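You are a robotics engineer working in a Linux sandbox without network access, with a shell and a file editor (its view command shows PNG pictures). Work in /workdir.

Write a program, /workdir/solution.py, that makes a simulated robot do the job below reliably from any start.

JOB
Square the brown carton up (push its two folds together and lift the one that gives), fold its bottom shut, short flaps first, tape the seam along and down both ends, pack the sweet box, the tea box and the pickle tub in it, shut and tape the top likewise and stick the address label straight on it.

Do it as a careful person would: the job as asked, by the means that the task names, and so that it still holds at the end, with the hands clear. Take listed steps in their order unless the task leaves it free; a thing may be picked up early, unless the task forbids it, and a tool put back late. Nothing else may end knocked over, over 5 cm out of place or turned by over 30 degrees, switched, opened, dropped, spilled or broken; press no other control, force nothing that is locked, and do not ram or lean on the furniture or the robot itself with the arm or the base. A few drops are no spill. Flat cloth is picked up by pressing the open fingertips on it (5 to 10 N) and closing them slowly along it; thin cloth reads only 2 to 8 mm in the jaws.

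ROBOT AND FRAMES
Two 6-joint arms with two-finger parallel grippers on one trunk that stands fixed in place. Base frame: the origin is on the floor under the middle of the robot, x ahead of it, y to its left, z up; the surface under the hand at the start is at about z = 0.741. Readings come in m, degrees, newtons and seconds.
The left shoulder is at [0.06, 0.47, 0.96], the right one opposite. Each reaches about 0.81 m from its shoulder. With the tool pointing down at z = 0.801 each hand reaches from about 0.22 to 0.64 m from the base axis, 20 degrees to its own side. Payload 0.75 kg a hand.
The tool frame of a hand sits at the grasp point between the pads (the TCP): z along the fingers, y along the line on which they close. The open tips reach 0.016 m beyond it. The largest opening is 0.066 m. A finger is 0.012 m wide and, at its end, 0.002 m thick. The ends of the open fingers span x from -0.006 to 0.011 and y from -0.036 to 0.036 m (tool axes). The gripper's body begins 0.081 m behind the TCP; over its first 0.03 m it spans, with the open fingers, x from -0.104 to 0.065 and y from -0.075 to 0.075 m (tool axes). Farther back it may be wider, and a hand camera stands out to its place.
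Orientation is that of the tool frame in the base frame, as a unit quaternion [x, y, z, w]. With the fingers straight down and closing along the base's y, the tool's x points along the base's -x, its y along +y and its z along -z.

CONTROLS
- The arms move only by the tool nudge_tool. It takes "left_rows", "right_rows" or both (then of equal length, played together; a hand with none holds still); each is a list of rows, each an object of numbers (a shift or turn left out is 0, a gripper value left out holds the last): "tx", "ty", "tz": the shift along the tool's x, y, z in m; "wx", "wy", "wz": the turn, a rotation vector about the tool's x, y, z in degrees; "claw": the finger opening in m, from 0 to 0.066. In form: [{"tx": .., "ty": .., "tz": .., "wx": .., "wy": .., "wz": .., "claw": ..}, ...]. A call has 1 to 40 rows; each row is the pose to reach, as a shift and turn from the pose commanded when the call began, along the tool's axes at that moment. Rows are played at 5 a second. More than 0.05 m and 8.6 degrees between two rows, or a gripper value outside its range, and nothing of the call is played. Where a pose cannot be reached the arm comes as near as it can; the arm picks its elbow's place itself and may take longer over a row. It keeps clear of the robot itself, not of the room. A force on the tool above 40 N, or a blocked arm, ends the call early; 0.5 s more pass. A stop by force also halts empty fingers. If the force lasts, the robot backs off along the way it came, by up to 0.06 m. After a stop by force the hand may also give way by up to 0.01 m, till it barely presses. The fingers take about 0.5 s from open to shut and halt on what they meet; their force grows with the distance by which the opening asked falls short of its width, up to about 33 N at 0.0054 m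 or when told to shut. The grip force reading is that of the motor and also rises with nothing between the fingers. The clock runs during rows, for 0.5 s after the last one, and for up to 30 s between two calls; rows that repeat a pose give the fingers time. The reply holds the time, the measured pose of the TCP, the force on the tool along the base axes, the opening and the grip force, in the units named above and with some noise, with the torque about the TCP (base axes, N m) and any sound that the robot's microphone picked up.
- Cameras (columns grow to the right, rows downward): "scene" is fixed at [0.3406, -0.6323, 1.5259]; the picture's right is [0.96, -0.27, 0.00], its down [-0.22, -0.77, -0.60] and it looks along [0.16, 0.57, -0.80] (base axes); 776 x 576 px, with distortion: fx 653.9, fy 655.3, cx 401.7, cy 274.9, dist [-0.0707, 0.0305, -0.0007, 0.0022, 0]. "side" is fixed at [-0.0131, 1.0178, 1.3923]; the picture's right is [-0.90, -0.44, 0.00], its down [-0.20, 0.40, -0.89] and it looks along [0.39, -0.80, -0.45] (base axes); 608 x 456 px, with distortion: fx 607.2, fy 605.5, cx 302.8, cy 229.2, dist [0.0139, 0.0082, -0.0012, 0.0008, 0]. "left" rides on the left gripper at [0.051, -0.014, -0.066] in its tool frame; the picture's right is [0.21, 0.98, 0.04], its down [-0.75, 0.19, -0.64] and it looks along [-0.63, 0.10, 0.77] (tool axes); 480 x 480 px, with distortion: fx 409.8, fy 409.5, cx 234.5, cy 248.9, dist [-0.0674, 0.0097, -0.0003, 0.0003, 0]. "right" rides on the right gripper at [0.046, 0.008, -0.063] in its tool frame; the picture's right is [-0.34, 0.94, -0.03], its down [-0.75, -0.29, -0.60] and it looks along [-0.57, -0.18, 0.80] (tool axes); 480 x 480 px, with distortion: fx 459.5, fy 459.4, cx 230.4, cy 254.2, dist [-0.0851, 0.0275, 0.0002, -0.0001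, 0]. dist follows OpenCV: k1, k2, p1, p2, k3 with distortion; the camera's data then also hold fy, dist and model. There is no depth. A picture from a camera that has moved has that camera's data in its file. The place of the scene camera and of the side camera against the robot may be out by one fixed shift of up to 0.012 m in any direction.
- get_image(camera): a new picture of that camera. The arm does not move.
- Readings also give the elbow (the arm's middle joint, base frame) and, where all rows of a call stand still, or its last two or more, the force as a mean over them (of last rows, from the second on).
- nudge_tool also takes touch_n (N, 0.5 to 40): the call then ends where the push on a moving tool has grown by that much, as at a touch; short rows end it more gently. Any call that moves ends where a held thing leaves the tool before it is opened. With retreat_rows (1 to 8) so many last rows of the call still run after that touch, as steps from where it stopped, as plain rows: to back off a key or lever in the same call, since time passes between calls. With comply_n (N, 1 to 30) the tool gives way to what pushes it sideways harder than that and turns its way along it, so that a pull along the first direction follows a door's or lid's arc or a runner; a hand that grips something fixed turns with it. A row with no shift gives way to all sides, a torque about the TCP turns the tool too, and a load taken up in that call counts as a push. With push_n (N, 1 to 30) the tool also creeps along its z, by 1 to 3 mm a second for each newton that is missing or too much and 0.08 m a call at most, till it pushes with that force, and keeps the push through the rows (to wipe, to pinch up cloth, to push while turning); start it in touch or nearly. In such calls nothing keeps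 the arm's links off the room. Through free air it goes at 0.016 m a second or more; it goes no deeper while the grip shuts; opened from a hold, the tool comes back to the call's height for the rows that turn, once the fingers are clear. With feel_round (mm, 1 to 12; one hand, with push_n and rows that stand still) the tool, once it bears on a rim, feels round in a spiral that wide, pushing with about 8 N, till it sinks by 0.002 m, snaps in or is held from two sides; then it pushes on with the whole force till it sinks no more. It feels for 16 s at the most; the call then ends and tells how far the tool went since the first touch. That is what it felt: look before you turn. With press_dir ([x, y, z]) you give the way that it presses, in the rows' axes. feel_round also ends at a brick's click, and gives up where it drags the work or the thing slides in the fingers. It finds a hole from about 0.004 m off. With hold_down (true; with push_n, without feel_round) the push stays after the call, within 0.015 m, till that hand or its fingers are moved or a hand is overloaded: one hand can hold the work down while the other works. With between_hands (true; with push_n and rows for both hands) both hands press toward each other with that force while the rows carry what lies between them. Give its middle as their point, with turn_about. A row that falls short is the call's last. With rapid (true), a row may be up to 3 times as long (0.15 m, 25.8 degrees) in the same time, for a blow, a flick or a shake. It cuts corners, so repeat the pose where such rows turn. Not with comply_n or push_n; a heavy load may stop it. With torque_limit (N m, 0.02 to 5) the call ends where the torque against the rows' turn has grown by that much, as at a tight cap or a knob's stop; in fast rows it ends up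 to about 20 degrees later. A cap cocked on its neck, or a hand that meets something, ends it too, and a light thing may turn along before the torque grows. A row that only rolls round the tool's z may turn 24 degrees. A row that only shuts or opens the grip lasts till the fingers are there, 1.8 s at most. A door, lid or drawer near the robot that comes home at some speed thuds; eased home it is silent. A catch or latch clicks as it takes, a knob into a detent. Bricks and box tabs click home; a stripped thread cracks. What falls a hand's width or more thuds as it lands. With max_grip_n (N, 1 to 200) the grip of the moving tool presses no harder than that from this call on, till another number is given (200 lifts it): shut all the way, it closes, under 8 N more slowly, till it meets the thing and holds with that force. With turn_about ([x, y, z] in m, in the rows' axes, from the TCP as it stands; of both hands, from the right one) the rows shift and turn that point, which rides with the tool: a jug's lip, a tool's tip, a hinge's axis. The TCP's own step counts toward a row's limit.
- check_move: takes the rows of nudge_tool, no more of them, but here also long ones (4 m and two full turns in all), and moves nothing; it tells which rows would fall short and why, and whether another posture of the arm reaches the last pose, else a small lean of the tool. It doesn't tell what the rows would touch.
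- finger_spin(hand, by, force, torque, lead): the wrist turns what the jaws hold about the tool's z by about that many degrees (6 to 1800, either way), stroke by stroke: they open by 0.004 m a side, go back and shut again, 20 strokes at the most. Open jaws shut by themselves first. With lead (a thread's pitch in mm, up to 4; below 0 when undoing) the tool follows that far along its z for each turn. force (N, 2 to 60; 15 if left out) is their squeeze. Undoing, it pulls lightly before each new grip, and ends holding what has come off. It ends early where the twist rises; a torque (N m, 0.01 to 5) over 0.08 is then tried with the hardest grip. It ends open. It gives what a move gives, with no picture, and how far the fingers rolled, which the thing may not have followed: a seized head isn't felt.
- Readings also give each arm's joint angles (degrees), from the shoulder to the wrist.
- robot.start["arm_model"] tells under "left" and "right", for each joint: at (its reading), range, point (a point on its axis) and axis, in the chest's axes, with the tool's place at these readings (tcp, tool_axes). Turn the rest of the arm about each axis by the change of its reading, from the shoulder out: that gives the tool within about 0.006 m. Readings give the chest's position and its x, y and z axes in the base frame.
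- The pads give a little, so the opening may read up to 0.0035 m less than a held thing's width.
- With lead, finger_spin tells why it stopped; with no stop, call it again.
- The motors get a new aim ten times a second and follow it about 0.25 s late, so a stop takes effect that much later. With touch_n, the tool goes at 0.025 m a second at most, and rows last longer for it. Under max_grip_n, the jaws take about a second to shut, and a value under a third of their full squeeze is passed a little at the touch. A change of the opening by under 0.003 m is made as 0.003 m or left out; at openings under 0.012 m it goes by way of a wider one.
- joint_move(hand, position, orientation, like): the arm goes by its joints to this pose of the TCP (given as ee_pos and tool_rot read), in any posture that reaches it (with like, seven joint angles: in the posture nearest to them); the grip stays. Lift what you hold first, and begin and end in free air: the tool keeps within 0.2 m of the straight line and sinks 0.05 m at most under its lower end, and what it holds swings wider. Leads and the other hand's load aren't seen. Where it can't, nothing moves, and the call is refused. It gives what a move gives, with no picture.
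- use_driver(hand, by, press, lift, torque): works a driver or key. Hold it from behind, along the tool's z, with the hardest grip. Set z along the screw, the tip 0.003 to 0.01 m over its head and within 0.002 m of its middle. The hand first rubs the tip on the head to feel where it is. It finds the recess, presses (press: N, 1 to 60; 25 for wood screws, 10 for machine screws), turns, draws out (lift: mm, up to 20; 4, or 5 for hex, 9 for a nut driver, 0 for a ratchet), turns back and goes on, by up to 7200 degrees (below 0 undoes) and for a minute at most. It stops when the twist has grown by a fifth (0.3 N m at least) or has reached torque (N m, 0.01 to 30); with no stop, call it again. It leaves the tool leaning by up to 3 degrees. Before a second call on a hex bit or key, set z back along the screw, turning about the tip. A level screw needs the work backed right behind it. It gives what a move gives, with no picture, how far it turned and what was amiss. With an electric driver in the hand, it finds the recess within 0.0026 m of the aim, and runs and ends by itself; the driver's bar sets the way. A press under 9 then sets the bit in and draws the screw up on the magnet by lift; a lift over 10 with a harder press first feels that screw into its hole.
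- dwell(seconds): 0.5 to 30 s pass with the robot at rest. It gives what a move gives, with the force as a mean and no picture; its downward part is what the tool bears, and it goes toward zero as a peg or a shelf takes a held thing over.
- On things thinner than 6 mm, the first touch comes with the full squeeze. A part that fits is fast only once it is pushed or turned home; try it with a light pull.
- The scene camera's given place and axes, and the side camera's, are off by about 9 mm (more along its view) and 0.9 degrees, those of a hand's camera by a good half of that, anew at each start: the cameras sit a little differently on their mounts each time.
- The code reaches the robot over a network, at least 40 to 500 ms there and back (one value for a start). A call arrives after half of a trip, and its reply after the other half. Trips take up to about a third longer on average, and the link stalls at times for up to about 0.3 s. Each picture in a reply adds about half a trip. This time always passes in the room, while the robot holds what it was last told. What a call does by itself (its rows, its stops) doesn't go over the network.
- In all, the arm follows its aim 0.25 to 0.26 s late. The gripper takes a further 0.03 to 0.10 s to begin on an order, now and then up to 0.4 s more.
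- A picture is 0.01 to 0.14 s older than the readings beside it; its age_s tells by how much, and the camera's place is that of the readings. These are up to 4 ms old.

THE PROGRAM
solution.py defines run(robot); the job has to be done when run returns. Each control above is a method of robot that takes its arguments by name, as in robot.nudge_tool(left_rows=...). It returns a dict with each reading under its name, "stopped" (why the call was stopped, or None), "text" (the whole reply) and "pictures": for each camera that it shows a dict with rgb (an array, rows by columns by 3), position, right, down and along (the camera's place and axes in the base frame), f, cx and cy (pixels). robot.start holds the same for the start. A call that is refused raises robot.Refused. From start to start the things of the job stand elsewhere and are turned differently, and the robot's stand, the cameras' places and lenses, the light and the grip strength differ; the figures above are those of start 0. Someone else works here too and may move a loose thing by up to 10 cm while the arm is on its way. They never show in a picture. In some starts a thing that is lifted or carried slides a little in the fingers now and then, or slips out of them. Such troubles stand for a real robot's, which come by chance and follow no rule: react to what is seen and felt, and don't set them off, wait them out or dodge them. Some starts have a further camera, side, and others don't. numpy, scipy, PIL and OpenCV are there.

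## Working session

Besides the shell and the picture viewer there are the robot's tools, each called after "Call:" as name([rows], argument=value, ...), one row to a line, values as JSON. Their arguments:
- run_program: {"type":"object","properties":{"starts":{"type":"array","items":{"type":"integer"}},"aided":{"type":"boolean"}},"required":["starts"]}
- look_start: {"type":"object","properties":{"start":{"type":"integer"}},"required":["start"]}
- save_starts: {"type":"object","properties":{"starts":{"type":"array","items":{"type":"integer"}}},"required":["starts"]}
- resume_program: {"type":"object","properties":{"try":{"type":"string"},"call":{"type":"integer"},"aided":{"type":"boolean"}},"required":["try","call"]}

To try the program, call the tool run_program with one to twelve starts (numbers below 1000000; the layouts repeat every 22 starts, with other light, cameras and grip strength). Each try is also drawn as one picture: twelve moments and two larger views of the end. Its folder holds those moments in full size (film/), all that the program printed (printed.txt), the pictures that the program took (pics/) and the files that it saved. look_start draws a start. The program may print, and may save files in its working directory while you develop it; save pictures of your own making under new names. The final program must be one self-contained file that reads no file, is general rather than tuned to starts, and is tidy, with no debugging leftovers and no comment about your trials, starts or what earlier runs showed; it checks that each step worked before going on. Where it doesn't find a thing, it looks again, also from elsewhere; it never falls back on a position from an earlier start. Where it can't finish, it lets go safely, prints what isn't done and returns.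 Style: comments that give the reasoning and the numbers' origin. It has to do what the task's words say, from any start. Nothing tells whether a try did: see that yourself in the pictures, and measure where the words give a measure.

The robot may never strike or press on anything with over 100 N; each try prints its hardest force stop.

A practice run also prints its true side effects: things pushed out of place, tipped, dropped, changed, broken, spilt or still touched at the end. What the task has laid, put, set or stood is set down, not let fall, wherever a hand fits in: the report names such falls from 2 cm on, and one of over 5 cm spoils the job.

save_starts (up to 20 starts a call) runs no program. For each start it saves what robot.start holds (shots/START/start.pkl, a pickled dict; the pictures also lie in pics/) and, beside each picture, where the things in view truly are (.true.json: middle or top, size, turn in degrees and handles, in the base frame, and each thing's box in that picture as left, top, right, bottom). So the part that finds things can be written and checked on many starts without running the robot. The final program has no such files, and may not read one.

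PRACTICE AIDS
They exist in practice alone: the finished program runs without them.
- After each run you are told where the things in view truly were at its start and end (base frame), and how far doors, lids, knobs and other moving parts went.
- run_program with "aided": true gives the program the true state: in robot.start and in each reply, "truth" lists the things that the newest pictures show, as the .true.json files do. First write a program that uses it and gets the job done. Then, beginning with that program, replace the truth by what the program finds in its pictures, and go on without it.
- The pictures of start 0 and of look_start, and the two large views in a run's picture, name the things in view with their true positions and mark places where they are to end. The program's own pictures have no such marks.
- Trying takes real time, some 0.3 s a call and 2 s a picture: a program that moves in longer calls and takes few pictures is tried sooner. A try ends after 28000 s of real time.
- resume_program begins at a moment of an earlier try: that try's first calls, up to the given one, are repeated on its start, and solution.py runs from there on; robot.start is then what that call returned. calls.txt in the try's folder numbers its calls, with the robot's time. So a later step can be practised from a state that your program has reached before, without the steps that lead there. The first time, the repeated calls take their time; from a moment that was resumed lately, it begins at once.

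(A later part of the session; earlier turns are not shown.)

```bash
cd /workdir && sed -n 548,878p src/h_job.py
```

```text
        self.check_hold()

    def hold_down(self, move):
        (_, hold), = self.body.begin(move, .015)
        self.body.move(self.left, [hold, self.left.pressing(hold, -18 * UP)], step=.01)

    def span(self):
        self.hold_down(spanning(self.bench.carton.lid))
        self.check_hold()

    def regain_hold(self):
        carton = self.bench.carton
        if min(carton.flaps[key] for key in carton.upper_flaps[2:]) < FOLDED:
            self.shut()
        else:
            self.span()

    def check_hold(self):
        lid, _ = self.watch_flaps([self.right], DOWN, DOWN, DOWN, DOWN)
        tips = np.array([lid.inv() @ self.left.pose @ (FRONT_TIP + EY * side * self.left.width / 2) for side in (-1, 1)])
        if tips[:, 1].min() > -.004 or tips[:, 1].max() < .004 or np.abs(tips[:, 2]).max() > .012:
            raise Failed('the left hand does not hold both long flaps down')

    # -------------------------------------------------------------------- taping

    def shift_gun(self, change):
        """Slide the gun to a pose that is given in its own axes."""
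        body, gun, right = self.body, self.bench.gun, self.right
        way, = body.begin(shifting_gun(gun.pose, gun.pose @ change))
        self.grasp(right, gun, way[1], HANDLE)
        body.move(right, way[2:-1], step=.008, turn=4)
        right.carry(False)
        body.grip(right, .048)
        self.bench.enter(gun, gun.pose @ change)
        if not gun.home:
            self.gun_shift = self.gun_shift @ change
        body.move(right, way[-1])
        self.bench.seek(gun, right)

    def ready_gun(self):
        """Where the wrist cannot turn to the handle's heading, or the trunk is in the way, the gun is first turned a little."""
        gun, others = self.bench.gun, self.body.solids(without=['table', 'tape gun'])
        changes = sorted(itertools.product((0, .02, -.02, .04), (0, .02, -.02, .04, -.04), range(-180, 180, 5)), key=lambda c: norm(c * np.array([600, 600, 1])))

        def handy(pose, play):
            return all(self.body.can(taking_gun(pose @ placed((0, 0, 0), turn))) for turn in np.arange(-play, play + 1, 2))

        def suits(change):
            points = skin_of(gun.boxes(gun.pose @ change))
            return others.distance(points).min() > .01 and handy(gun.pose @ change, 6)

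        for _ in range(3):
            if handy(gun.pose, 2):
                return
            self.bench.seek(gun, self.right)
            for change in filter(suits, (placed((x, y, 0), turn) for x, y, turn in changes)):
                if self.body.can(shifting_gun(gun.pose, gun.pose @ change)):
                    self.shift_gun(change)
                    break

    def right_gun(self):
        """The gun is laid down at a free spot near its own, with its handle about toward the shoulder."""
        body, gun, right = self.body, self.bench.gun, self.right
        others, foot = body.solids(without=['table', gun.name]), level(shoulder('right')) + self.bench.height * UP
        spots = [placed(foot + reach * heading(yaw), yaw + turn) for reach in (.36, .4, .44) for yaw in range(-40, 31, 10) for turn in (25, -25)]
        for spot in sorted(spots, key=lambda spot: norm(spot.p - gun.home[0].p)):
            if others.distance(skin_of(gun.boxes(spot))).min() > .02 and body.can(righting_gun(gun.pose, spot)):
                break
        else:
            raise NoRoom('there is no room to turn the tape gun over')
        (_, take, *way, away), = body.begin(righting_gun(gun.pose, spot))
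        self.grasp(right, gun, take, HANDLE)
        body.move(right, way, step=.015)
        right.carry(False)
        body.grip(right, .048)
        self.bench.enter(gun, spot)
        body.move(right, away)

    def take_gun(self):
        body, gun, right = self.body, self.bench.gun, self.right
        # It has a home only if it was taken and has not been put back: it has fallen.
        if gun.home and self.bench.gun_overturned(right):
            self.right_gun()
            if self.bench.gun_overturned(right):
                raise Missed('the tape gun still lies on its wrong side')
        self.ready_gun()
        above, before, hold, over = self.approach(gun, lambda: taking_gun(gun.pose))
        self.grasp(right, gun, hold, HANDLE)
        gun.home = gun.home or (gun.pose, (over, hold, before, above))
        right.carry(gun, gun.boxes(GUN_HOLD.inv()), (4., GUN_HOLD.inv() @ [.02, 0, .029]))
        del body.things[gun.name]
        body.move(right, over, step=.015)

    def return_gun(self):
        if not self.right.holding:
            self.take_gun()
        elif self.roller()[0] < -WALL - .03:
            # Back along the seam: from the near end the joints would swing the gun high and wide.
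            with suppress(OutOfReach):
                self.roll((-WALL - .045, ROOF + .04, 55, 0, 0), (0, ROOF + .04, 70, 0, 0), (WALL, ROOF + .04, 85, 0, 0), step=.025)
        self.put_back(self.right)

    def tidy_up(self):
        """The gun goes back as near to where it lay as the hand can bring it."""
        def restore():
            changes = (Pose().toward(self.gun_shift.inv(), share) for share in np.linspace(1, .2, 9))
            for change in itertools.islice((c for c in changes if self.body.can(shifting_gun(gun.pose, gun.pose @ c))), 1):
                self.shift_gun(change)

        gun = self.bench.gun
        if norm(self.gun_shift.p) > .025 or self.gun_shift.angle_to(Pose()) > 18:
            self.bench.seek(gun, self.right)
            self.persist(gun, self.right, restore)
        for arm in self.body.arms:
            self.body.park(arm)

    def roller(self):
        """Where the roller is, in the lid's axes."""
        return self.bench.carton.lid.inv() @ self.right.pose @ GUN_HOLD.inv() @ (ROLLER + self.slip)

    def roll(self, *stations, step=.007):
        """Each station is the roller's x and z over the seam, the gun's slope, and the push along x and z. Gives where the roller is."""
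        right, lid, roller = self.right, self.bench.carton.lid, GUN_HOLD.inv() @ ROLLER
        self.body.move(right, [right.pressing(rolling(lid, x, z, slope) @ Pose(-self.slip @ GUN_HOLD.R), lid.R @ [fx, 0, fz], roller)
                               for x, z, slope, fx, fz in stations], step=step, turn=4)
        if norm(self.roller()[::2] - stations[-1][:2]) > .03 + .0015 * norm(stations[-1][3:]):
            raise Failed('the tape gun has caught on something')
        return self.roller()

    def bring_gun(self):
        """Where the arm cannot quite follow the seam, the tape may run a little askew: 3 degrees are 5 mm at its ends."""
        carton = self.bench.carton
        for turn in (0, 1.5, -1.5, 3, -3):
            askew = self.bench.enter_carton(carton.at(carton.pose.turned(UP, turn, carton.middle)))
            with suppress(NoRoom):
                return self.body.begin(taping(askew.lid, self.bench.gun), .02, alone=True)
        raise NoRoom('the tape gun cannot be run along the seam')

    def aim_gun(self):
        """The gun may have slid in the jaws on its way. The left hand's camera looks along the seam and shows where the roller is."""
        self.slip = np.zeros(3)
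        expected = self.roll((*HOVER, 88, 0, 0), step=.012) + HANG
        seen = self.bench.find_roller(self.bench.sight.picture(self.left), expected)
        if seen is not None:
            # The gun points down, with its z to the right. Two millimetres may be the camera's error.
            _, beside, above = seen - expected - np.clip(seen - expected, -.002, .002)
            self.slip = np.array([-above, 0, -beside])
        self.roll((WALL + .016, HOVER[1], 85, 0, 0), step=.012)

    def begin_strip(self, far):
        """Up the far wall and along a third of the seam.

        The tape takes hold under about 10 N. Unrolling it takes about 4 N and, on bare card, is heard as a rip.
        """
        body, roll = self.body, self.roll
        roll((WALL + .018, -TAIL - .006, far, 0, 0), (WALL + .012, -TAIL - .004, far, 0, 0), step=.012)
        body.settle(self.right)
        # The roller rises as it comes in: rolled back over its own start, the tape would snap.
        roll((WALL, -TAIL, far, -11, 1), step=.005)
        roll((WALL, -.03, far, -11, 2), (WALL, -.008, far, -11, 3), step=.01)
        # The roller has to be clear of the edge before it goes on, or it would push the carton along.
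        over = ROOF + .007
        over += max(ROOF + .003 - roll((WALL, .002, far, -5, 4), (WALL - .002, over, 90, -2, 4))[2], 0)
        body.heard = ''
        roll((WALL - .002, over, 90, -2, 4), (END - .008, over, 85, -4, 2), (END - .016, ROOF, 85, -4, -7), (.04, ROOF, 85, -4, -8))
        roll((.04, ROOF, 85, 0, -10))
        if not (self.tacked or body.heard.endswith('rip')):
            raise Failed('the tape does not run along the seam')

    def end_strip(self, near):
        """On along the seam and down the near wall; there the gun is tilted so that its blade cuts."""
        body, roll = self.body, self.roll
        roll((.03, ROOF, 85, -4, -8), (-.07, ROOF, 60, -4, -8), (.008 - END, ROOF, 38, -4, -8))
        # Again the roller has to be clear of the edge, but only just: drawn far out, the tape tears.
        over, flat = WALL + .002, near - 5
        over += np.clip(roll((-WALL, ROOF, 30, -4, -1), (-over, .006, flat, -3, -1))[0] + WALL + .003, -.004, .02)
        deep = roll((-over, .006, flat, -3, -1), (-over, -.003, flat, 0, -4), (-WALL, -.006, flat, 10, -3), (-WALL, -.016, flat, 10, -1), step=.005)[0] + WALL
        # The push turns the gun in the jaws. Then the roller seems to be in the wall, and it is lower than it seems.
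        low = np.clip(deep, .003, .014) - TAIL
        roll((-WALL, low, near, 10, -1), step=.008)
        body.heard = ''
        for higher, slope in ((0, 46), (0, 54), (.002, 60), (.009, 54), (.011, 64), (.016, 70)):
            roll((-WALL, low + higher, slope, 10, -1))
            if body.heard.endswith('snap'):
                roll((-WALL - .03, low + higher, slope, 0, 0), (-WALL - .045, -.02, 50, 0, 0), step=.012)
                return
        raise Failed('the tape is not cut')

    def lift_off(self, arm, distance=.07):
        self.body.move(arm, [arm.pose, arm.pose.back(distance)], step=.015)
        arm.idle = True

    def lay_strip(self):
        """Fetch the gun, run it over the seam and put it back; False if the strip was broken off.

        Each strip starts from a fresh grip, as the gun creeps in the jaws.
        """
        body, left, right, whole = self.body, self.left, self.right, False
        if left.idle:
            self.regain_hold()
        self.take_gun()
        lid = self.bench.carton.lid
        try:
            _, far, near = self.bring_gun()
            self.aim_gun()
            self.begin_strip(far)
            # That much tape holds the flaps. The left hand makes way and holds the carton from the side.
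            self.tacked = True
            self.lift_off(left)
            self.hold_down(steadying(lid))
            self.end_strip(near)
            whole = True
        except Failed as trouble:
            if not right.holding:
                raise
            print(trouble)
            outward = lid.R[:, 0] * np.sign(self.roller()[0])
            with suppress(OutOfReach, Stopped):
                body.move(right, [right.pose, right.pose.shifted(.025 * outward + .01 * UP)], step=.01)
                body.move(right, lifted(right.aim, .04), step=.01)
        if self.tacked:
            self.lift_off(left)
            body.park(left)
        self.persist(self.bench.gun, right, self.return_gun)
        return whole

    def tape(self):
        """If the strip is not seen to be whole, another one is laid over it."""
        bench, strips = self.bench, 0
        for _ in range(4):
            strips += self.persist(bench.gun, self.right, self.lay_strip)
            if not self.tacked:
                self.check_hold()
                continue
            bench.watch(self.body.arms[::-1])
            if bench.taped():
                return
            if strips == 3:
                print('Three strips have been laid, yet the pictures do not show tape everywhere.')
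                return
        raise Failed('the tape does not cover the seam and both ends')

    # -------------------------------------------------------------------- turning over

    def turn_over(self):
        body, bench, goal = self.body, self.bench, standing(self.plan.fill, upper=TOP)
        if bench.carton.upper == TOP:
            return
        plans = {arm: body.begin(turning(bench.carton, goal, arm.hand), alone=True) for arm in body.arms}
        body.move_both({arm: [way[1].shifted(-.006 * inward[0])] for arm, (way, inward) in plans.items()})
        body.settle(*body.arms)
        squeezing = {arm: [arm.pressing(pose, 10 * n) for pose, n in zip(way[1:], inward)] for arm, (way, inward) in plans.items()}
        body.move_both({arm: way[:1] for arm, way in squeezing.items()}, step=.004)
        body.move_both({arm: way[1:-1] for arm, way in squeezing.items()}, step=.012)
        body.move_both({arm: way[-1:] for arm, way in squeezing.items()}, step=.005)
        body.move_both({arm: [arm.pose, way[-1]] for arm, (way, _) in plans.items()}, step=.008)
        self.folding = self.tacked = False
        bench.enter_carton(goal)
        bench.watch(body.arms)

    def splay(self):
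        """Bend both long flaps outward, each against the other, so that the gripper fits in."""
        def keep_in_place():
            if norm((self.bench.carton.middle - self.plan.fill.p)[:2]) > .02:
                self.left.idle = self.right.idle = True
                with suppress(NoRoom):
                    self.set_in_place(self.plan.fill)

        body = self.body
        keep_in_place()
        for _ in range(3):
            lid = self.bench.carton.lid
            ways = {arm: body.begin(splaying(lid, arm.hand))[0] for arm in body.arms}
            body.move_both({arm: way[1:2] for arm, way in ways.items()})
            body.move_both({arm: [arm.pressing(pose, folding_force(lid, EY * SIDE[arm.hand], min(f, 0), .058)) for pose, f in zip(way[1:], SPLAY)]
                            for arm, way in ways.items()}, step=.008)
            body.move_both({arm: [arm.pose, lifted(arm.pose, .09)] for arm in body.arms}, step=.012)
            _, rests = self.watch_flaps(body.arms, 0, 0, [-45, -25, -8], [-45, -25, -8])
            keep_in_place()
            if max(rests[2:]) < -25:
                return
        raise Failed('the long flaps do not stay spread')

    # -------------------------------------------------------------------- the label

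    def press_label(self, x):
        (_, press), = self.body.begin(pressing_lid(self.bench.carton.lid, 'right', x, LABEL_SIDE, .03, (75, 68, 60, 52, 44)), .015)
        self.body.move(self.right, [press, self.right.pressing(press, -10 * UP)], step=.008, rest=2)

    def take_label(self):
        body, left, label = self.body, self.left, self.bench.label
        self.bench.seek(label, left)
        (_, pinch, peeled), *manner = body.begin(taking_label(label, self.bench.carton.lid, body.can), .02)
        body.settle(left)
        body.move(left, pinch, step=.008)
        body.settle(left)
        body.grip(left, 0.)
        self.label_manner = manner
        left.carry(label, [Box(pinch.inv() @ label.pose, (-.057, .057), (-.038, .038), label.size[2] + np.array([-.03, .005]))])
        body.move(left, peeled, step=.006)
        body.move(left, lifted(peeled, .04), step=.012)

    def lay_label(self):
        """The right hand holds the label's far end down while the left draws its lower finger off the glue."""
        body, left, lid = self.body, self.left, self.bench.carton.lid
        (_, *way, off, away), = body.begin(laying_label(lid, *self.label_manner), .015)
        body.settle(left)
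        body.move(left, way, step=.006)
        left.carry(False)
        self.press_label(.03)
        body.move(left, lifted(way[-1], .006), claw=.012, rest=3)
        body.move(left, off, step=.005)
        body.move(left, away, step=.012)
        body.park(left)
        self.lift_off(self.right, .03)

    def stick_label(self):
        if not self.label_manner:
            self.take_label()
        if self.left.holding:
            self.lay_label()
        for x in (0, -.033):
            self.press_label(x)
            self.lift_off(self.right, .03)
        if not self.bench.labelled():
            self.label_manner = None
            raise Failed('the label is not to be seen on the lid')


def run(robot):
    Job(robot).work()
```

```bash
cd /workdir && grep -n "def \|^class " src/f_moves.py && sed -n 1,130p src/f_moves.py
```

```text
9:def lifted(pose, height):
13:def outer_tip(R, outward):
23:def sliding(flat, spot):
28:def lies_at(flat, spot):
33:def dragging(flat, spot, hand):
43:def stopping(flat):
56:def popping(flat):
74:def bent(spot, corner):
80:def holding_tube(spot, roll, slant):
86:def marching(tube, spot, corner):
92:def raising(tube, spot, first=OPENED):
108:def rearing(tube, spot):
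121:def pushing_wall(tube, dip, roll, gap=0.):
126:def bending(spot, corner=OPENED):
134:def travelling(carton, goal, swerve):
140:def carrying(stages):
162:def is_short(side):
166:def on_flap(lid, side, angle, out, along=0.):
172:def folding_force(lid, side, angle, out, rest=0.):
179:def closing_force(lid, side, angle, out, rest):
184:def creasing(lid):
197:def near_short(lid):
205:def far_short(lid):
217:def wrung(rest):
222:def wringing(lid, rest):
232:def long_fold(rest):
238:def far_long(lid, rest):
247:def near_long(lid, rest):
261:def splayed(spot):
267:def splaying(lid, hand):
277:def pressing_lid(lid, hand, x, y, opening, dips, swerves=(0, 20, 40, -20), rolls=(0, 180), above=.035):
298:def taking_gun(pose):
303:def shifting_gun(pose, goal):
313:def righting_gun(pose, goal):
326:def rolling(lid, x, z, slope):
334:def taping(lid, gun):
343:def spanning(lid):
348:def steadying(lid):
354:def axle_way(start, goal):
363:def tumbling(start, goal):
369:def turning(start, goal, hand):
396:def good_hold(good, dip):
401:def alike(good, pose):
406:def taking(good, pose, hand, dip, leans=(0,)):
415:def drawing(good, shift):
429:def packing(lid, good, place, dips=PACKING_DIPS, least=-.006):
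448:def label_axes(pitch, swerve, roll):
453:def laying_label(lid, swerve, roll):
461:def taking_label(label, lid, can):


# ======================================================================== the moves

CARD = ('carton',)
FRONT_TIP, REAR_TIP = np.array([.010, 0, .0155]), np.array([-.001, 0, .0155])     # corners of the fingers' ends


def lifted(pose, height):
    return pose.shifted(UP * height)


def outer_tip(R, outward):
    """The end of that open finger which lies toward `outward`."""
    return TIP + EY * OPEN / 2 * np.sign(R[:, 1] @ outward)


# ------------------------------------------------------------------------ squaring up

FLAT_MIDDLE = Pose((WIDTH / 2, 0, -BOARD))


def sliding(flat, spot):
    """The flat carton's poses on its way to lie with its middle on the spot."""
    return [(flat.pose @ FLAT_MIDDLE).toward(spot, t) @ FLAT_MIDDLE.inv() for t in np.linspace(0, 1, 5)]


def lies_at(flat, spot):
    here = flat.pose @ FLAT_MIDDLE
    return norm(spot.p - here.p) < .015 and spot.angle_to(here) < 5


def dragging(flat, spot, hand):
    """Fingertips, pressed on both ends of the flat carton, take it along."""
    options, over = [], .03 + WIDTH * sind(flat.corner)
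    for across, dip, roll in itertools.product((0, -.1, .1), (80, 70, 62, 55), (180, 90, -90)):
        points = [pose @ [WIDTH / 2 - SIDE[hand] * .155, across, .007] for pose in sliding(flat, spot)]
        way = [with_tip(point, pointing(point - shoulder(hand), dip, roll)) for point in points]
        options.append((abs(across) * .05 - dip * 4e-4, [lifted(way[0], over), *way, lifted(way[-1], over)]))
    return Move(hand, 0., options, CARD, ['table'])


def stopping(flat):
    """The left fingertips stand on the table before the left fold; if the hand has to swerve, only one of them meets it."""
    along, options = unit(level(flat.pose.R[:, 0])), []
    for dip, swerve, (roll, tip) in itertools.product((68, 60, 54), (0, 25, -25), ((0, FRONT_TIP), (180, REAR_TIP))):
        R = pointing(rot(UP, swerve) @ along, dip, roll)
        stop = with_tip(flat.edge(0) - BOARD * along + .001 * UP, R, tip + (outer_tip(R, along) - TIP) * bool(swerve))
        options.append(((68 - dip) * 5e-4 + abs(swerve) * 4e-4, [lifted(stop, .04), stop]))
    return Move('left', OPEN, options, CARD, ['table'])


GIVING = ((2, 16), (8, 16), (16, 15), (26, 10), (38, 6), (50, 4), (60, 4))       # the corner, and the push on the fold there


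def popping(flat):
    """The right fingertips push the right fold toward the left one and take it up in its arc."""
    along = unit(level(flat.pose.R[:, 0]))
    folds = [flat.at(flat.pose, corner).edge(2) - BOARD * along for corner, _ in GIVING]
    options = []
    for dip, roll, tip in ((76, 0, FRONT_TIP), (68, 0, FRONT_TIP), (82, 0, FRONT_TIP), (73, 180, REAR_TIP), (62, 180, REAR_TIP)):
        way = [with_tip(fold, pointing(-along, dip, roll), tip) for fold in [folds[0] + .022 * along, *folds]]
        options.append((abs(dip - 76) * 4e-4 + roll * 2e-5, [lifted(way[0], .03), *way], tip))
    return Move('right', OPEN, options, CARD, ['table'])


GIVEN = 9.              # from this corner on, the carton has given
OPENED = 18.            # the corner to which it then springs back as a rule
SQUARISH = 58.          # from this corner on, a short flap goes in between the long ones
CREASED = 14.           # and leaning in by so much, it keeps the tube square
OVERBENT = 168.         # aimed at this corner, the soft arms bend the tube to about 135 degrees; it springs back to 75


def bent(spot, corner):
    """The standing tube with that corner, its diagonal from fold to fold kept along the spot's x."""
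    skew = azimuth([LENGTH + WIDTH * cosd(corner), WIDTH * sind(corner)])
    return standing(spot @ placed((np.interp(corner, [OPENED, 93], [.05, 0]), 0, .006), -skew), corner)


def holding_tube(spot, roll, slant):
    """The right hand's hold on the back bottom flap, in that flap's axes. It slants so as to reach farther."""
    flap = bent(spot, OPENED).flap(BACK, BOTTOM)
    return flap.inv() @ Pose(flap @ [0, .063, 0], pointing(-flap.R[:, 2], 90, roll) @ rot(EY, -slant * np.sign(roll)))


def marching(tube, spot, corner):
    """The tube, upright and just off the table, on its way from its own place to the spot."""
    here = standing(placed([*tube.middle[:2], spot.p[2] + .006], azimuth(tube.pose.R[:, 0])), corner)
    return [here.at(lifted(here.pose.toward(bent(spot, corner).pose, t), .014)) for t in np.linspace(0, 1, 4)]


def raising(tube, spot, first=OPENED):
    """The right hand takes the tube by its back bottom flap, stands it on the spot and follows its bending from the corner `first` on."""
    options = []
    for roll, slant, dip in itertools.product((90, -90), (35, 50, 20, 0), (35, 45)):
        hold = holding_tube(spot, roll, slant)
        way = [bent(spot, corner).flap(BACK, BOTTOM) @ hold for corner in np.linspace(first, OVERBENT, 6)]
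        if tube:
            flap, march = tube.flap(BACK, BOTTOM), [shape.flap(BACK, BOTTOM) @ hold for shape in marching(tube, spot, first)]
            # The gripper is too wide to come level to a flap so near the table as that of the lying tube.
            take = flap @ hold if tube.stands else Pose(flap @ [0, .063, -.003], pointing(tube.pose.R[:, 1], dip, roll) @ rot(EY, -slant * np.sign(roll)))
            rise = [Pose(take.p + (march[0].p - take.p) * [t, t, sind(90 * t)], take.toward(march[0], t).R) for t in np.arange(0, 1, .2)]
            way = [take.shifted(height * UP - .035 * tube.pose.R[:, 1]) for height in (.06, 0)] + rise + march + way
        options.append((abs(slant - 35) * 3e-4 + (dip - 35) * 8e-4, way, hold))
    return Move('right', .04, options, CARD)


def rearing(tube, spot):
    """Where the trunk bars the way to that flap, the hand first takes the lying tube by its right fold and stands it on the spot."""
    flat, along, options = tube.at(tube.pose, FLAT.corner), unit(level(tube.pose.R[:, 0])), []
    march = [shape.pose for shape in marching(flat, spot, flat.corner)]
    for roll, slant, dip in itertools.product((90, -90), (30, 45, 15, 0), (27, 35)):
        take, pinch, hold = (Pose(point - .015 * along, pointing(-along, angle, roll) @ rot(EY, slant * np.sign(roll)))
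                             for point, angle in ((tube.edge(2) - .002 * UP, dip), (flat.edge(2) + .07 * UP, 14), (flat.edge(2), 0)))
        way = [pose @ flat.pose.inv() @ hold for pose in (lifted(flat.pose, .14), *march, lifted(march[-1], -.021))]
        options.append((abs(slant - 30) * 2e-4 + dip * 4e-4,
                        [take.shifted(.04 * along + height * UP) for height in (.05, 0)] + [take, pinch, *way, way[-1].back(.07)]))
    return Move('right', .046, options, CARD)


def pushing_wall(tube, dip, roll, gap=0.):
    """Shut fingers on the left wall, near the left fold, pointing at the other fold but for 15 degrees."""
    return with_tip(tube.wall(LEFT) @ [.05, -.015, -BOARD - gap], pointing(rot(UP, -15) @ (tube.edge(2) - tube.edge(0)), dip, roll))


def bending(spot, corner=OPENED):
    options = []
    for dip, roll in itertools.product((14, 25), (0, 180)):
        way = [pushing_wall(bent(spot, c), dip, roll) for c in np.linspace(corner, OVERBENT, 6)]
        options.append((dip * 2e-4 + roll * 1e-5, [pushing_wall(bent(spot, corner), dip, roll, .045), *way], (dip, roll)))
```

```bash
cd /workdir && sed -n 290,325p src/f_moves.py && sed -n 390,447p src/f_moves.py && grep -n "at_hand" -A8 src/g_plan.py | head -40
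```

```text
GUN_HOLD = Pose((-.036, -.017, .020), pointing(EX, 42))
HANDLE = .022                       # its width in the jaws
WALL, ROOF = END + ROLLER_RADIUS, BOARD / 2 + ROLLER_RADIUS     # the roller's middle when it runs on an end wall, and on the lid
HOVER = .075, ROOF + .026           # where it is held over the seam for the left hand's camera
HANG = np.array([0, .0095, -.0035])     # by so much it hangs beside its reading there, as a rule
TAIL = .048                         # the leaflet shows the tape about 5 cm down the ends


def taking_gun(pose):
    hold = pose @ GUN_HOLD
    return Move('right', .04, [(0, [lifted(hold.back(.07), .05), hold.back(.04), hold, lifted(hold.back(.03), .04)])], ['tape gun'], ['table'], least=.002)


def shifting_gun(pose, goal):
    """The hand takes the handle from above and slides the gun over the table."""
    options = []
    for dip, roll, x, askew in itertools.product((80, 70, 95, 110, 50), (180, 0), (-.085, -.06), (0, 20, -20)):
        way = [pose.toward(goal, t) @ Pose((x, -.017, .031), pointing(heading(askew * (t == 0)), dip, roll)) for t in (0, .35, .7, 1)]
        if dip > 60 or not roll:
            options.append((abs(dip - 80) * 2e-4 + x * .1 + abs(askew) * 5e-4, [lifted(way[0], .06), *way, lifted(way[-1], .05)]))
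    return Move('right', .048, options, ['tape gun'], ['table'])


def righting_gun(pose, goal):
    """Lifted by the end of its handle, the overturned gun swings in the jaws and hangs. It is turned round and laid down over its nose."""
    options, butt, length = [], np.array([-.12, -.017, .03]), .275
    arc = [goal @ Pose(butt * [1, 1, cosd(a)] + [length * (1 - cosd(a)), 0, length * sind(a)], pointing(EX, 70 - a / 4)) for a in range(90, -1, -10)]
    for dip, askew, spin in itertools.product((85, 70, 100, 115), (0, 20, -20), (180, -180)):
        take = pose @ Pose(butt, pointing(heading(askew), dip, 180))
        hang = Pose(goal @ [-.04, 0, length + .03], pose.R @ pointing(heading(askew), 90, 180))
        spin += wrap(azimuth(goal.R[:, 0]) - azimuth(pose.R[:, 0]) - askew, 360)
        options.append((abs(dip - 85) * 2e-4 + abs(askew) * 5e-4,
                        [lifted(take, .06), take, *(hang.turned(UP, spin * t, hang.p) for t in np.linspace(0, 1, 5)), lifted(arc[0], .02), *arc, lifted(arc[-1], .05)]))
    return Move('right', .055, options, ['tape gun'], ['table'])


GENTLE = 10.                            # N: holds the goods, and light cartons bear it
TAKING_DIPS = (75, 62, 50, 40)          # the flatter the hand, the farther it reaches
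PACKING_DIPS = (78, 72, 66)
LEANS = (0, 10, -10, 18, -18, 26, -26)


def good_hold(good, dip):
    """The hand's hold in the axes of a packet or tub: across its width, the camera toward the arm."""
    return with_tip(UP * (good.size[2] - .019) + EX * .012 * cosd(dip), pointing(EX, dip, 180))


def alike(good, pose):
    """All poses in which the thing looks as it does in this one."""
    return [pose @ placed((0, 0, 0), turn) for turn in np.arange(0, 360, good.period)]


def taking(good, pose, hand, dip, leans=(0,)):
    """The hand comes from a little way back, where its camera sees the whole thing. It may lean away from a neighbour."""
    options = []
    for same, lean in itertools.product(alike(good, pose), leans):
        hold = same @ good_hold(good, dip).turned(EX, lean, UP * (good.size[2] - .019))
        options.append((abs(lean) * .002, [lifted(hold, .07).shifted(-.04 * (sind(dip) + cosd(dip)) * same.R[:, 0]), lifted(hold, .035), hold]))
    return Move(hand, OPEN, options, [good.name], ['table'], least=0.)


def drawing(good, shift):
    """The left fingertips pinch a packet at its near end, or the tub across its lid, and slide it along.

    The hand steepens on the way, or the wrist would come straight.
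    """
    pinch, options = UP * (good.size[2] - .008) + EX * (.011 - good.size[0] / 2) * isinstance(good, Packet), []
    for same, dip, swerve, lean in itertools.product(alike(good, good.pose), (62, 52, 45, 40, 35), (0, 12, -12, 24, -24), (0, 18, -18)):
        if same.R[:, 0] @ unit(same.p - shoulder('left')) > .6:
            start, end = (same @ with_tip(pinch, pointing(heading(swerve), dip + more, 180)).turned(EX, lean, pinch) for more in (0, 15))
            way = [lifted(start, .03), start, end.shifted(shift), lifted(end.shifted(shift), .04)]
            options.append(((abs(swerve) + abs(lean)) * 5e-4 - dip * 1e-4, way))
    return Move('left', OPEN, options, [good.name], ['table'], least=0., spare=.015)


def packing(lid, good, place, dips=PACKING_DIPS, least=-.006):
    """Place -1 and 1 are the carton's ends, 0 its middle. The goods go along the right wall, which leaves room for the camera.

    The gripper is nearly as wide as the carton is long, so it leans to set a packet down at an end, on its inner edge first.
    It may brush the flaps, which yield.
    """
    options = []
    for dip, play, lean in itertools.product(dips, (.007, .016, .028), (20, 24) if place else (0,)):
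        floor = lid @ [place * (.038 + good.size[1] / 2), (good.size[0] - WIDTH) / 2 + play, BOARD * (.5 + abs(place)) - 2 * CREASE[FRONT]]
        low = (placed(floor, azimuth(-lid.R[:, 1])) @ good_hold(good, dip)).turned(lid.R[:, 1], -place * lean, floor - lid.R[:, 0] * place * good.size[1] / 2)
        over = low.shifted(lid.R @ [-place * .012, .006, .06])
        options.append((lean * 2e-4 - dip * 2e-4, [over.shifted(lid.R @ [-place * .02, .02, .13]), over, low], dip))
    return Move('left', good.size[1], options, [good.name], ['table'], least=least)


PINCH = .016            # how far the fingers reach over the label's free end
LABEL_SIDE = .03        # the leaflet shows it beside the seam, lengthwise


146:    def at_hand(self, good, pose):
147-        """Whether a good that lies so is out of the way, and the left hand can take it while the carton stands to be filled.
148-
149-        More is asked of a new place than of the present one, as the good will not come to lie exactly there.
150-        """
151-        def reached(dip):
152-            return self.body.can(taking(good, pose, 'left', dip))
153-
154-        gap, enough = (.012, any) if pose is good.pose else (.02, all)
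```

```bash
cd /workdir && grep -n "def \|^class " src/b_arm.py src/d_sight.py && sed -n '/^class Body/,$p' src/b_arm.py
```

```text
src/b_arm.py:10:class Arm:
src/b_arm.py:13:    def __init__(self, hand):
src/b_arm.py:22:    def carry(self, holding, load=(), weight=(0., TIP)):
src/b_arm.py:27:    def foot(self):
src/b_arm.py:31:    def pose_at(self, q):
src/b_arm.py:34:    def solve(self, pose, flip):
src/b_arm.py:38:    def read(self, reply):
src/b_arm.py:45:    def pose(self):
src/b_arm.py:49:    def order_for(self, q, ease=1.):
src/b_arm.py:59:    def flipped(self):
src/b_arm.py:62:    def pressing(self, pose, force, at=TIP):
src/b_arm.py:69:    def take_stock(self):
src/b_arm.py:74:    def follow(self, poses, flip, spare=.05):
src/b_arm.py:87:    def clearance(self, q, opening, solids, finger_solids=None, load=None):
src/b_arm.py:99:    def boxes(self, q=None, opening=None):
src/b_arm.py:105:class Body:
src/b_arm.py:108:    def __init__(self, robot):
src/b_arm.py:120:    def note(self, reply):
src/b_arm.py:139:    def other(self, arm):
src/b_arm.py:142:    def solids(self, arm=None, without=(), extra=()):
src/b_arm.py:147:    def play(self, rows, claws, ease=1., **options):
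src/b_arm.py:175:    def move(self, arm, poses, step=.025, turn=7., rest=1, claw=None, **options):
src/b_arm.py:180:    def move_both(self, ways, step=.025, turn=7., rest=1, **options):
src/b_arm.py:190:    def grip(self, arm, opening, **options):
src/b_arm.py:194:    def settle(self, *arms):
src/b_arm.py:200:    def creep(self, arm, goal, stages=3):
src/b_arm.py:208:    def wait(self, seconds):
src/b_arm.py:211:    def route(self, arm, goal, margin):
src/b_arm.py:216:        def gap(q):
src/b_arm.py:221:        def free(a, b):
src/b_arm.py:230:        def detour(q):
src/b_arm.py:234:        def way_out(q):
src/b_arm.py:239:        def cost(way):
src/b_arm.py:255:    def go(self, arm, goal, margin=.03):
src/b_arm.py:261:    def swing(self, arm, q, depth=0):
src/b_arm.py:277:    def turn_joints(self, arm, q):
src/b_arm.py:286:    def park(self, arm):
src/b_arm.py:291:    def choose(self, move, ignored=(), alone=False, enough=.02):
src/b_arm.py:319:    def can(self, move, ignored=()):
src/b_arm.py:323:    def begin(self, move, margin=.025, alone=False):
src/b_arm.py:344:class Move:
src/b_arm.py:352:    def __init__(self, hand, opening, options, ignores=(), touches=(), load=(), least=.003, spare=.05):
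src/d_sight.py:5:def told_pose(picture):
src/d_sight.py:13:class View:
src/d_sight.py:16:    def __init__(self, picture, body, arm=None):
src/d_sight.py:29:    def place(self):
src/d_sight.py:35:    def pixels(self, points):
src/d_sight.py:44:    def ground(self, pixels, height):
src/d_sight.py:51:    def cast(self):
src/d_sight.py:54:    def tones_at(self, pixels):
src/d_sight.py:59:    def sees(self, points, boxes=(), margin=.003):
src/d_sight.py:66:def warm(tones):
src/d_sight.py:71:def pale(tones):
src/d_sight.py:76:def rim(half_x, half_y):
src/d_sight.py:87:class Edges:
src/d_sight.py:91:    def __init__(self, view, plates, reach, looks=warm, only=None):
src/d_sight.py:120:    def points(self, plates):
src/d_sight.py:124:    def shifts(self, plates):
src/d_sight.py:127:    def match(self):
src/d_sight.py:135:    def misses(self, plates):
src/d_sight.py:138:    def hits(self, plates):
src/d_sight.py:141:    def share(self, plates):
src/d_sight.py:148:def search(views, shape, x, spans, count, looks=warm, only=None):
src/d_sight.py:166:def flap_score(views, plates, k):
src/d_sight.py:173:def scan(views, shape, seeds, spans, looks=warm):
src/d_sight.py:175:    def best(places, spans, keep):
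src/d_sight.py:181:def around(x, spans, counts):
src/d_sight.py:186:def polish(views, shape, x, spans, looks=warm, only=None, reaches=(7, 4, 2)):
src/d_sight.py:194:        def misses(change):
src/d_sight.py:207:def fit_outline(sightings, corners, faint, x, doubt, blinds):
src/d_sight.py:220:    def misses(change):
src/d_sight.py:238:class Sight:
src/d_sight.py:241:    def __init__(self, body):
src/d_sight.py:246:    def picture(self, arm=None):
src/d_sight.py:253:    def overview(self):
src/d_sight.py:257:    def look(self, arm, target, distance, swerve=0., dip=60., roll=None):
src/d_sight.py:274:    def tones(self, view, points):
src/d_sight.py:278:    def learn_casts(self, views, card):
src/d_sight.py:284:    def coloured(self, view, colour, bar):
src/d_sight.py:302:    def share(self, view, colour, points):
src/d_sight.py:307:    def patches(self, view, colour, bar, height):
class Body:
    """Both arms: straight moves by rows, and moves by the joints round what is in the way."""

    def __init__(self, robot):
        self.robot = robot
        self.left, self.right = self.arms = Arm('left'), Arm('right')
        self.things = {}                # name: boxes of all that the arms have to keep clear of
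        self.scene_errors = np.zeros(6)     # shift and tilt of the scene camera
        self.casts = {}                 # each camera's colour cast, under its arm (None for the scene camera)
        self.chance = np.random.default_rng(0)
        self.heard = ''                 # the sounds since this was last emptied
        self.note(robot.start)
        for arm in self.arms:
            arm.take_stock()

    def note(self, reply):
        """Take in a reply. Gives why the call fell short, if it did."""
        self.reply = reply
        self.heard += str(reply.get('heard') or '')
        stop = str(reply.get('stopped') or '')
        # Less than this is within what the soft joints give anyway.
        if any(float(m) > .008 or float(deg) > 5 for m, deg in re.findall(r'short by ([\d.]+) m and ([\d.]+) degrees', reply.get('text', ''))):
            stop = stop or 'out of reach'
        for arm in self.arms:
            arm.read(reply)
            if stop:
                arm.take_stock()
        for arm in self.arms:
            if arm.width < arm.grasp - .012 or arm.holding and f'({arm.hand} hand): the held thing left' in stop:
                name = arm.holding.name
                arm.carry(False)
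                raise Missed(f'the {name} slipped out of the hand')
        return stop

    def other(self, arm):
        return self.right if arm is self.left else self.left

    def solids(self, arm=None, without=(), extra=()):
        """What stands in the room; for an arm, the other arm as well."""
        boxes = TRUNK + [b for name, bs in self.things.items() if name not in without for b in bs] + list(extra)
        return Solids(boxes + (self.other(arm).boxes() if arm else []))

    def play(self, rows, claws, ease=1., **options):
        """Play one pose a row for each arm in `rows`."""
        first, count = 0, len(next(iter(rows.values())))
        while first < count:
            angles = {arm: [arm.solve(pose.shifted(arm.trim), arm.flipped)
                            for pose in poses[first:first + 40]] for arm, poses in rows.items()}
            if any(q is None or (q < JOINT_LOW).any() or (q > JOINT_HIGH).any() for path in angles.values() for q in path):
                raise OutOfReach('an arm does not reach')
            call = {}
            for arm, path in angles.items():
                start = arm.order.inv()
                steps = [start @ arm.order_for(q, ease) for q in path]
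                arm.order, arm.aim = arm.order @ steps[-1], rows[arm][first + len(path) - 1]
                call[arm.hand + '_rows'] = [
                    dict(zip(ROW_KEYS, [*s.p.tolist(), *np.degrees(to_vec(s.R)).tolist()])) for s in steps]
                if claws.get(arm) is not None:
                    for row, claw in zip(call[arm.hand + '_rows'], np.broadcast_to(claws[arm], count)[first:]):
                        row['claw'] = float(claw)
            stop = self.note(self.robot.nudge_tool(**call, **options))
            # Card that slides off both fingers is reported as lost even if the hand only pushed it.
            if slid := re.search(r'in row (\d+) .* the held thing left', stop):
                first += int(slid[1])
                self.move_both({arm: [poses[first - 1]] for arm, poses in rows.items()}, rest=0)
            elif stop:
                raise Stopped(f'a move was stopped: {stop}')
            else:
                first += 40

    def move(self, arm, poses, step=.025, turn=7., rest=1, claw=None, **options):
        """Go straight through the poses. `rest` rows at the end let the lagging arm arrive."""
        poses = between([arm.aim] + (poses if isinstance(poses, list) else [poses]), step, turn)[1:]
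        self.play({arm: poses + poses[-1:] * rest}, {arm: claw}, **options)

    def move_both(self, ways, step=.025, turn=7., rest=1, **options):
        """As move, for both arms in step; `ways` gives each as many poses."""
        rows = {arm: [arm.aim] for arm in ways}
        for goals in zip(*ways.values()):
            pairs = [(rows[arm][-1], goal) for arm, goal in zip(ways, goals)]
            n = max(len(between(pair, step, turn)) - 1 for pair in pairs)
            for arm, (a, b) in zip(ways, pairs):
                rows[arm] += [a.toward(b, k / n) for k in range(1, n + 1)]
        self.play({arm: r[1:] + r[-1:] * rest for arm, r in rows.items()}, {}, **options)

    def grip(self, arm, opening, **options):
        self.move(arm, arm.aim, rest=3, claw=opening, **options)
        return arm.width

    def settle(self, *arms):
        """Take out most of what the hands, in free air, still lie off their aims."""
        for arm in arms:
            arm.trim = np.clip(arm.trim + .75 * (arm.aim.p - arm.pose.p), -.012, .012)
        self.move_both({arm: [arm.aim] for arm in arms})

    def creep(self, arm, goal, stages=3):
        """Go straight to the goal in stages, and before each take out what the hand lies beside its line."""
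        start, way = arm.aim, unit(goal.p - arm.aim.p)
        for k in range(1, stages + 1):
            off = arm.aim.p - arm.pose.p
            arm.trim = np.clip(arm.trim + .75 * (off - way * (off @ way)), -.012, .012)
            self.move(arm, start.toward(goal, k / stages), step=.008)

    def wait(self, seconds):
        self.note(self.robot.dwell(seconds=seconds))

    def route(self, arm, goal, margin):
        """Joint angles to pass on the way to `goal`: none, or the shortest free one of many random detours."""
        solids, load, start = self.solids(arm), skin_of(arm.load), arm.q
        lever = np.array([.6, .6, .45, .2, .25, .14]) + (.1 if arm.load else 0)    # metres swept per radian

        def gap(q):
            return arm.clearance(q, arm.width, solids, load=load)

        ends = [(q, gap(q) - .002) for q in (start, goal)]

        def free(a, b):
            n = int(norm((b - a) * lever) / .02) + 2
            for k in sorted(range(1, n + 1), key=lambda k: -(k & -k)):      # coarse steps first
                q = a + (b - a) * k / n
                # The ends may lie nearer to things than the margin; it grows with the way from them.
                if gap(q) < min(margin, *(g + growth * norm((q - end) * lever) for end, g in ends)):
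                    return False
            return True

        def detour(q):
            return np.clip(q + self.chance.normal([0, -.3, -.1, 0, 0, 0], [.3, .25, .3, .4, .4, .4]) * self.chance.uniform(.2, 1.5),
                           JOINT_LOW + .1, JOINT_HIGH - .1)

        def way_out(q):
            """The roomiest of some places to which the hand can go straight from q."""
            paths = [arm.follow([arm.pose_at(q).back(.03).shifted(shift)], q[4] + arm.errors[4] < 0) for shift in self.chance.normal(.04 * UP, .04, (60, 3))]
            return max([q] + [path[0] for path in paths if path is not None and free(q, path[0])], key=gap)

        def cost(way):
            """What is carried may slip anywhere, so it is best kept low over the table."""
            path = [start, *way, goal]
            fall = Solids(self.things['table']).distance(np.array([arm.pose_at(q).p for q in path])).max() if arm.holding else 0
            return np.linalg.norm(np.diff(path, axis=0) * lever, axis=1).sum() + 3 * fall

        for count, growth in ((0, .12), (40, .12), (100, .12), (300, .06), (600, .03)):
            first, last = ([way_out(start)], [way_out(goal)]) if count > 40 else ([], [])
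            ways = [[]] + [[detour(start + (goal - start) * self.chance.random())] for _ in range(count)]
            ways += [[detour(start), detour(goal)] for _ in range(count)]
            ways = [first + w + last for w in ways if all(q[2] > .5 and abs(q[4]) > .1 and chain(arm.hand, q)[1][3, 0] > .1 for q in w)]
            for way in sorted(ways, key=cost):
                if all(free(a, b) for a, b in zip([start, *way], [*way, goal])):
                    return way
        raise NoRoom(f'no free way for the {arm.hand} arm')

    def go(self, arm, goal, margin=.03):
        """Move by the joints, through free air, to the joint angles `goal`."""
        arm.trim = np.zeros(3)
        for q in self.route(arm, goal, margin) + [goal]:
            self.swing(arm, q)

    def swing(self, arm, q, depth=0):
        """If the joints' direct way bulges by 0.2 m or sinks by 0.05 m, joint_move refuses it or takes another.

        So a way is halved if it comes anywhere near that, where possible at a point with a bent wrist.
        """
        path = np.linspace(arm.q, q, 11)
        way = np.array([arm.pose_at(angles).p for angles in path])
        bulge = np.linalg.norm(way - np.linspace(way[0], way[-1], len(way)), axis=1).max()
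        if bulge < .12 and way[[0, -1], 2].min() - way[:, 2].min() < .03:
            with suppress(self.robot.Refused):
                return self.turn_joints(arm, q)
        if depth == 4:
            raise Failed(f'the {arm.hand} arm finds no way on')
        for angles in (max(path[[5, 4, 6]], key=lambda angles: min(abs(angles[4]), .2)), q):
            self.swing(arm, angles, depth + 1)

    def turn_joints(self, arm, q):
        arm.aim_q = arm.q
        order = arm.order_for(q)
        reply = self.robot.joint_move(hand=arm.hand, position=order.p.tolist(), like=np.insert(np.degrees(q), 2, 0).tolist(),
                                      orientation=Rotation.from_matrix(order.R).as_quat().tolist())
        arm.aim, arm.order = arm.pose_at(q), order
        if self.note(reply):
            raise Stopped(f'the {arm.hand} arm was stopped on its way')

    def park(self, arm):
        """Fold the arm up over its own side of the trunk, out of the other's way."""
        self.go(arm, np.radians([5, -35, 105, 0, 85, 0]))
        arm.idle = True

    def choose(self, move, ignored=(), alone=False, enough=.02):
        """The best option of a move that the arm can follow, as (joint angles, poses, ...).

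        Costs count in metres of clearance, and more clearance than `enough` earns nothing.
        """
        arm, best, best_score = getattr(self, move.hand), None, -np.inf
        solids = [self.solids(None if alone else arm, (*ignored, *move.ignores, *more)) for more in ((), move.touches)]
        load = skin_of(move.load)
        for option in sorted(move.options, key=lambda o: o[0]):
            if enough - option[0] <= best_score:
                break
            poses = between(option[1], .04, 12.)
            for flip in (False, True):
                path = arm.follow(poses, flip, move.spare)
                if path is None:
                    continue
                cost = option[0] + .0005 * np.abs(path[0] - arm.q).max() + .02 * max(0., .45 - np.abs(path[:, 4]).min())
                gap = enough
                for q in path[::-1]:
                    gap = min(gap, arm.clearance(q, move.opening, *solids, load))
                    if gap < move.least or gap - cost <= best_score:
                        break
                else:
                    best, best_score = (path, *option[1:]), gap - cost
        if best is None:
            raise NoRoom(f'the {arm.hand} arm finds no room for its move')
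        return best

    def can(self, move, ignored=()):
        with suppress(NoRoom):
            return self.choose(move, ignored, alone=True, enough=max(move.least, .006))

    def begin(self, move, margin=.025, alone=False):
        """Bring the hand, opened as the move needs it, to where the move begins. Gives (poses, ...)."""
        arm = getattr(self, move.hand)
        other = self.other(arm)
        try:
            path, *chosen = self.choose(move, alone=alone or other.idle)
        except NoRoom:
            # The shapes that stand for the arm and the things are some millimetres too large.
            move.least -= .007
            path, *chosen = self.choose(move, alone=alone or other.idle)
        if other.idle:
            passing = [*np.linspace(arm.q, path[0], 12), *path]
            if min(arm.clearance(q, OPEN, Solids(other.boxes()), load=skin_of(arm.load)) for q in passing) < .05:
                self.park(other)
        if not arm.holding and abs(arm.width - move.opening) > .003:
            self.grip(arm, move.opening)
        self.go(arm, path[0], margin)
        arm.idle = False
        return chosen


class Move:
    """The ways in which a hand can do something, as options of (cost, poses, ...).

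    The whole arm may come near the things that it `ignores`; the fingers and their load may
    also come near those that it `touches`. To all else the gap is to be `least` or more.
    The joints keep `spare` (rad) from their limits, which a push takes up.
    """

    def __init__(self, hand, opening, options, ignores=(), touches=(), load=(), least=.003, spare=.05):
        self.hand, self.opening, self.options = hand, opening, options
        self.ignores, self.touches, self.load, self.least, self.spare = ignores, touches, load, least, spare
```

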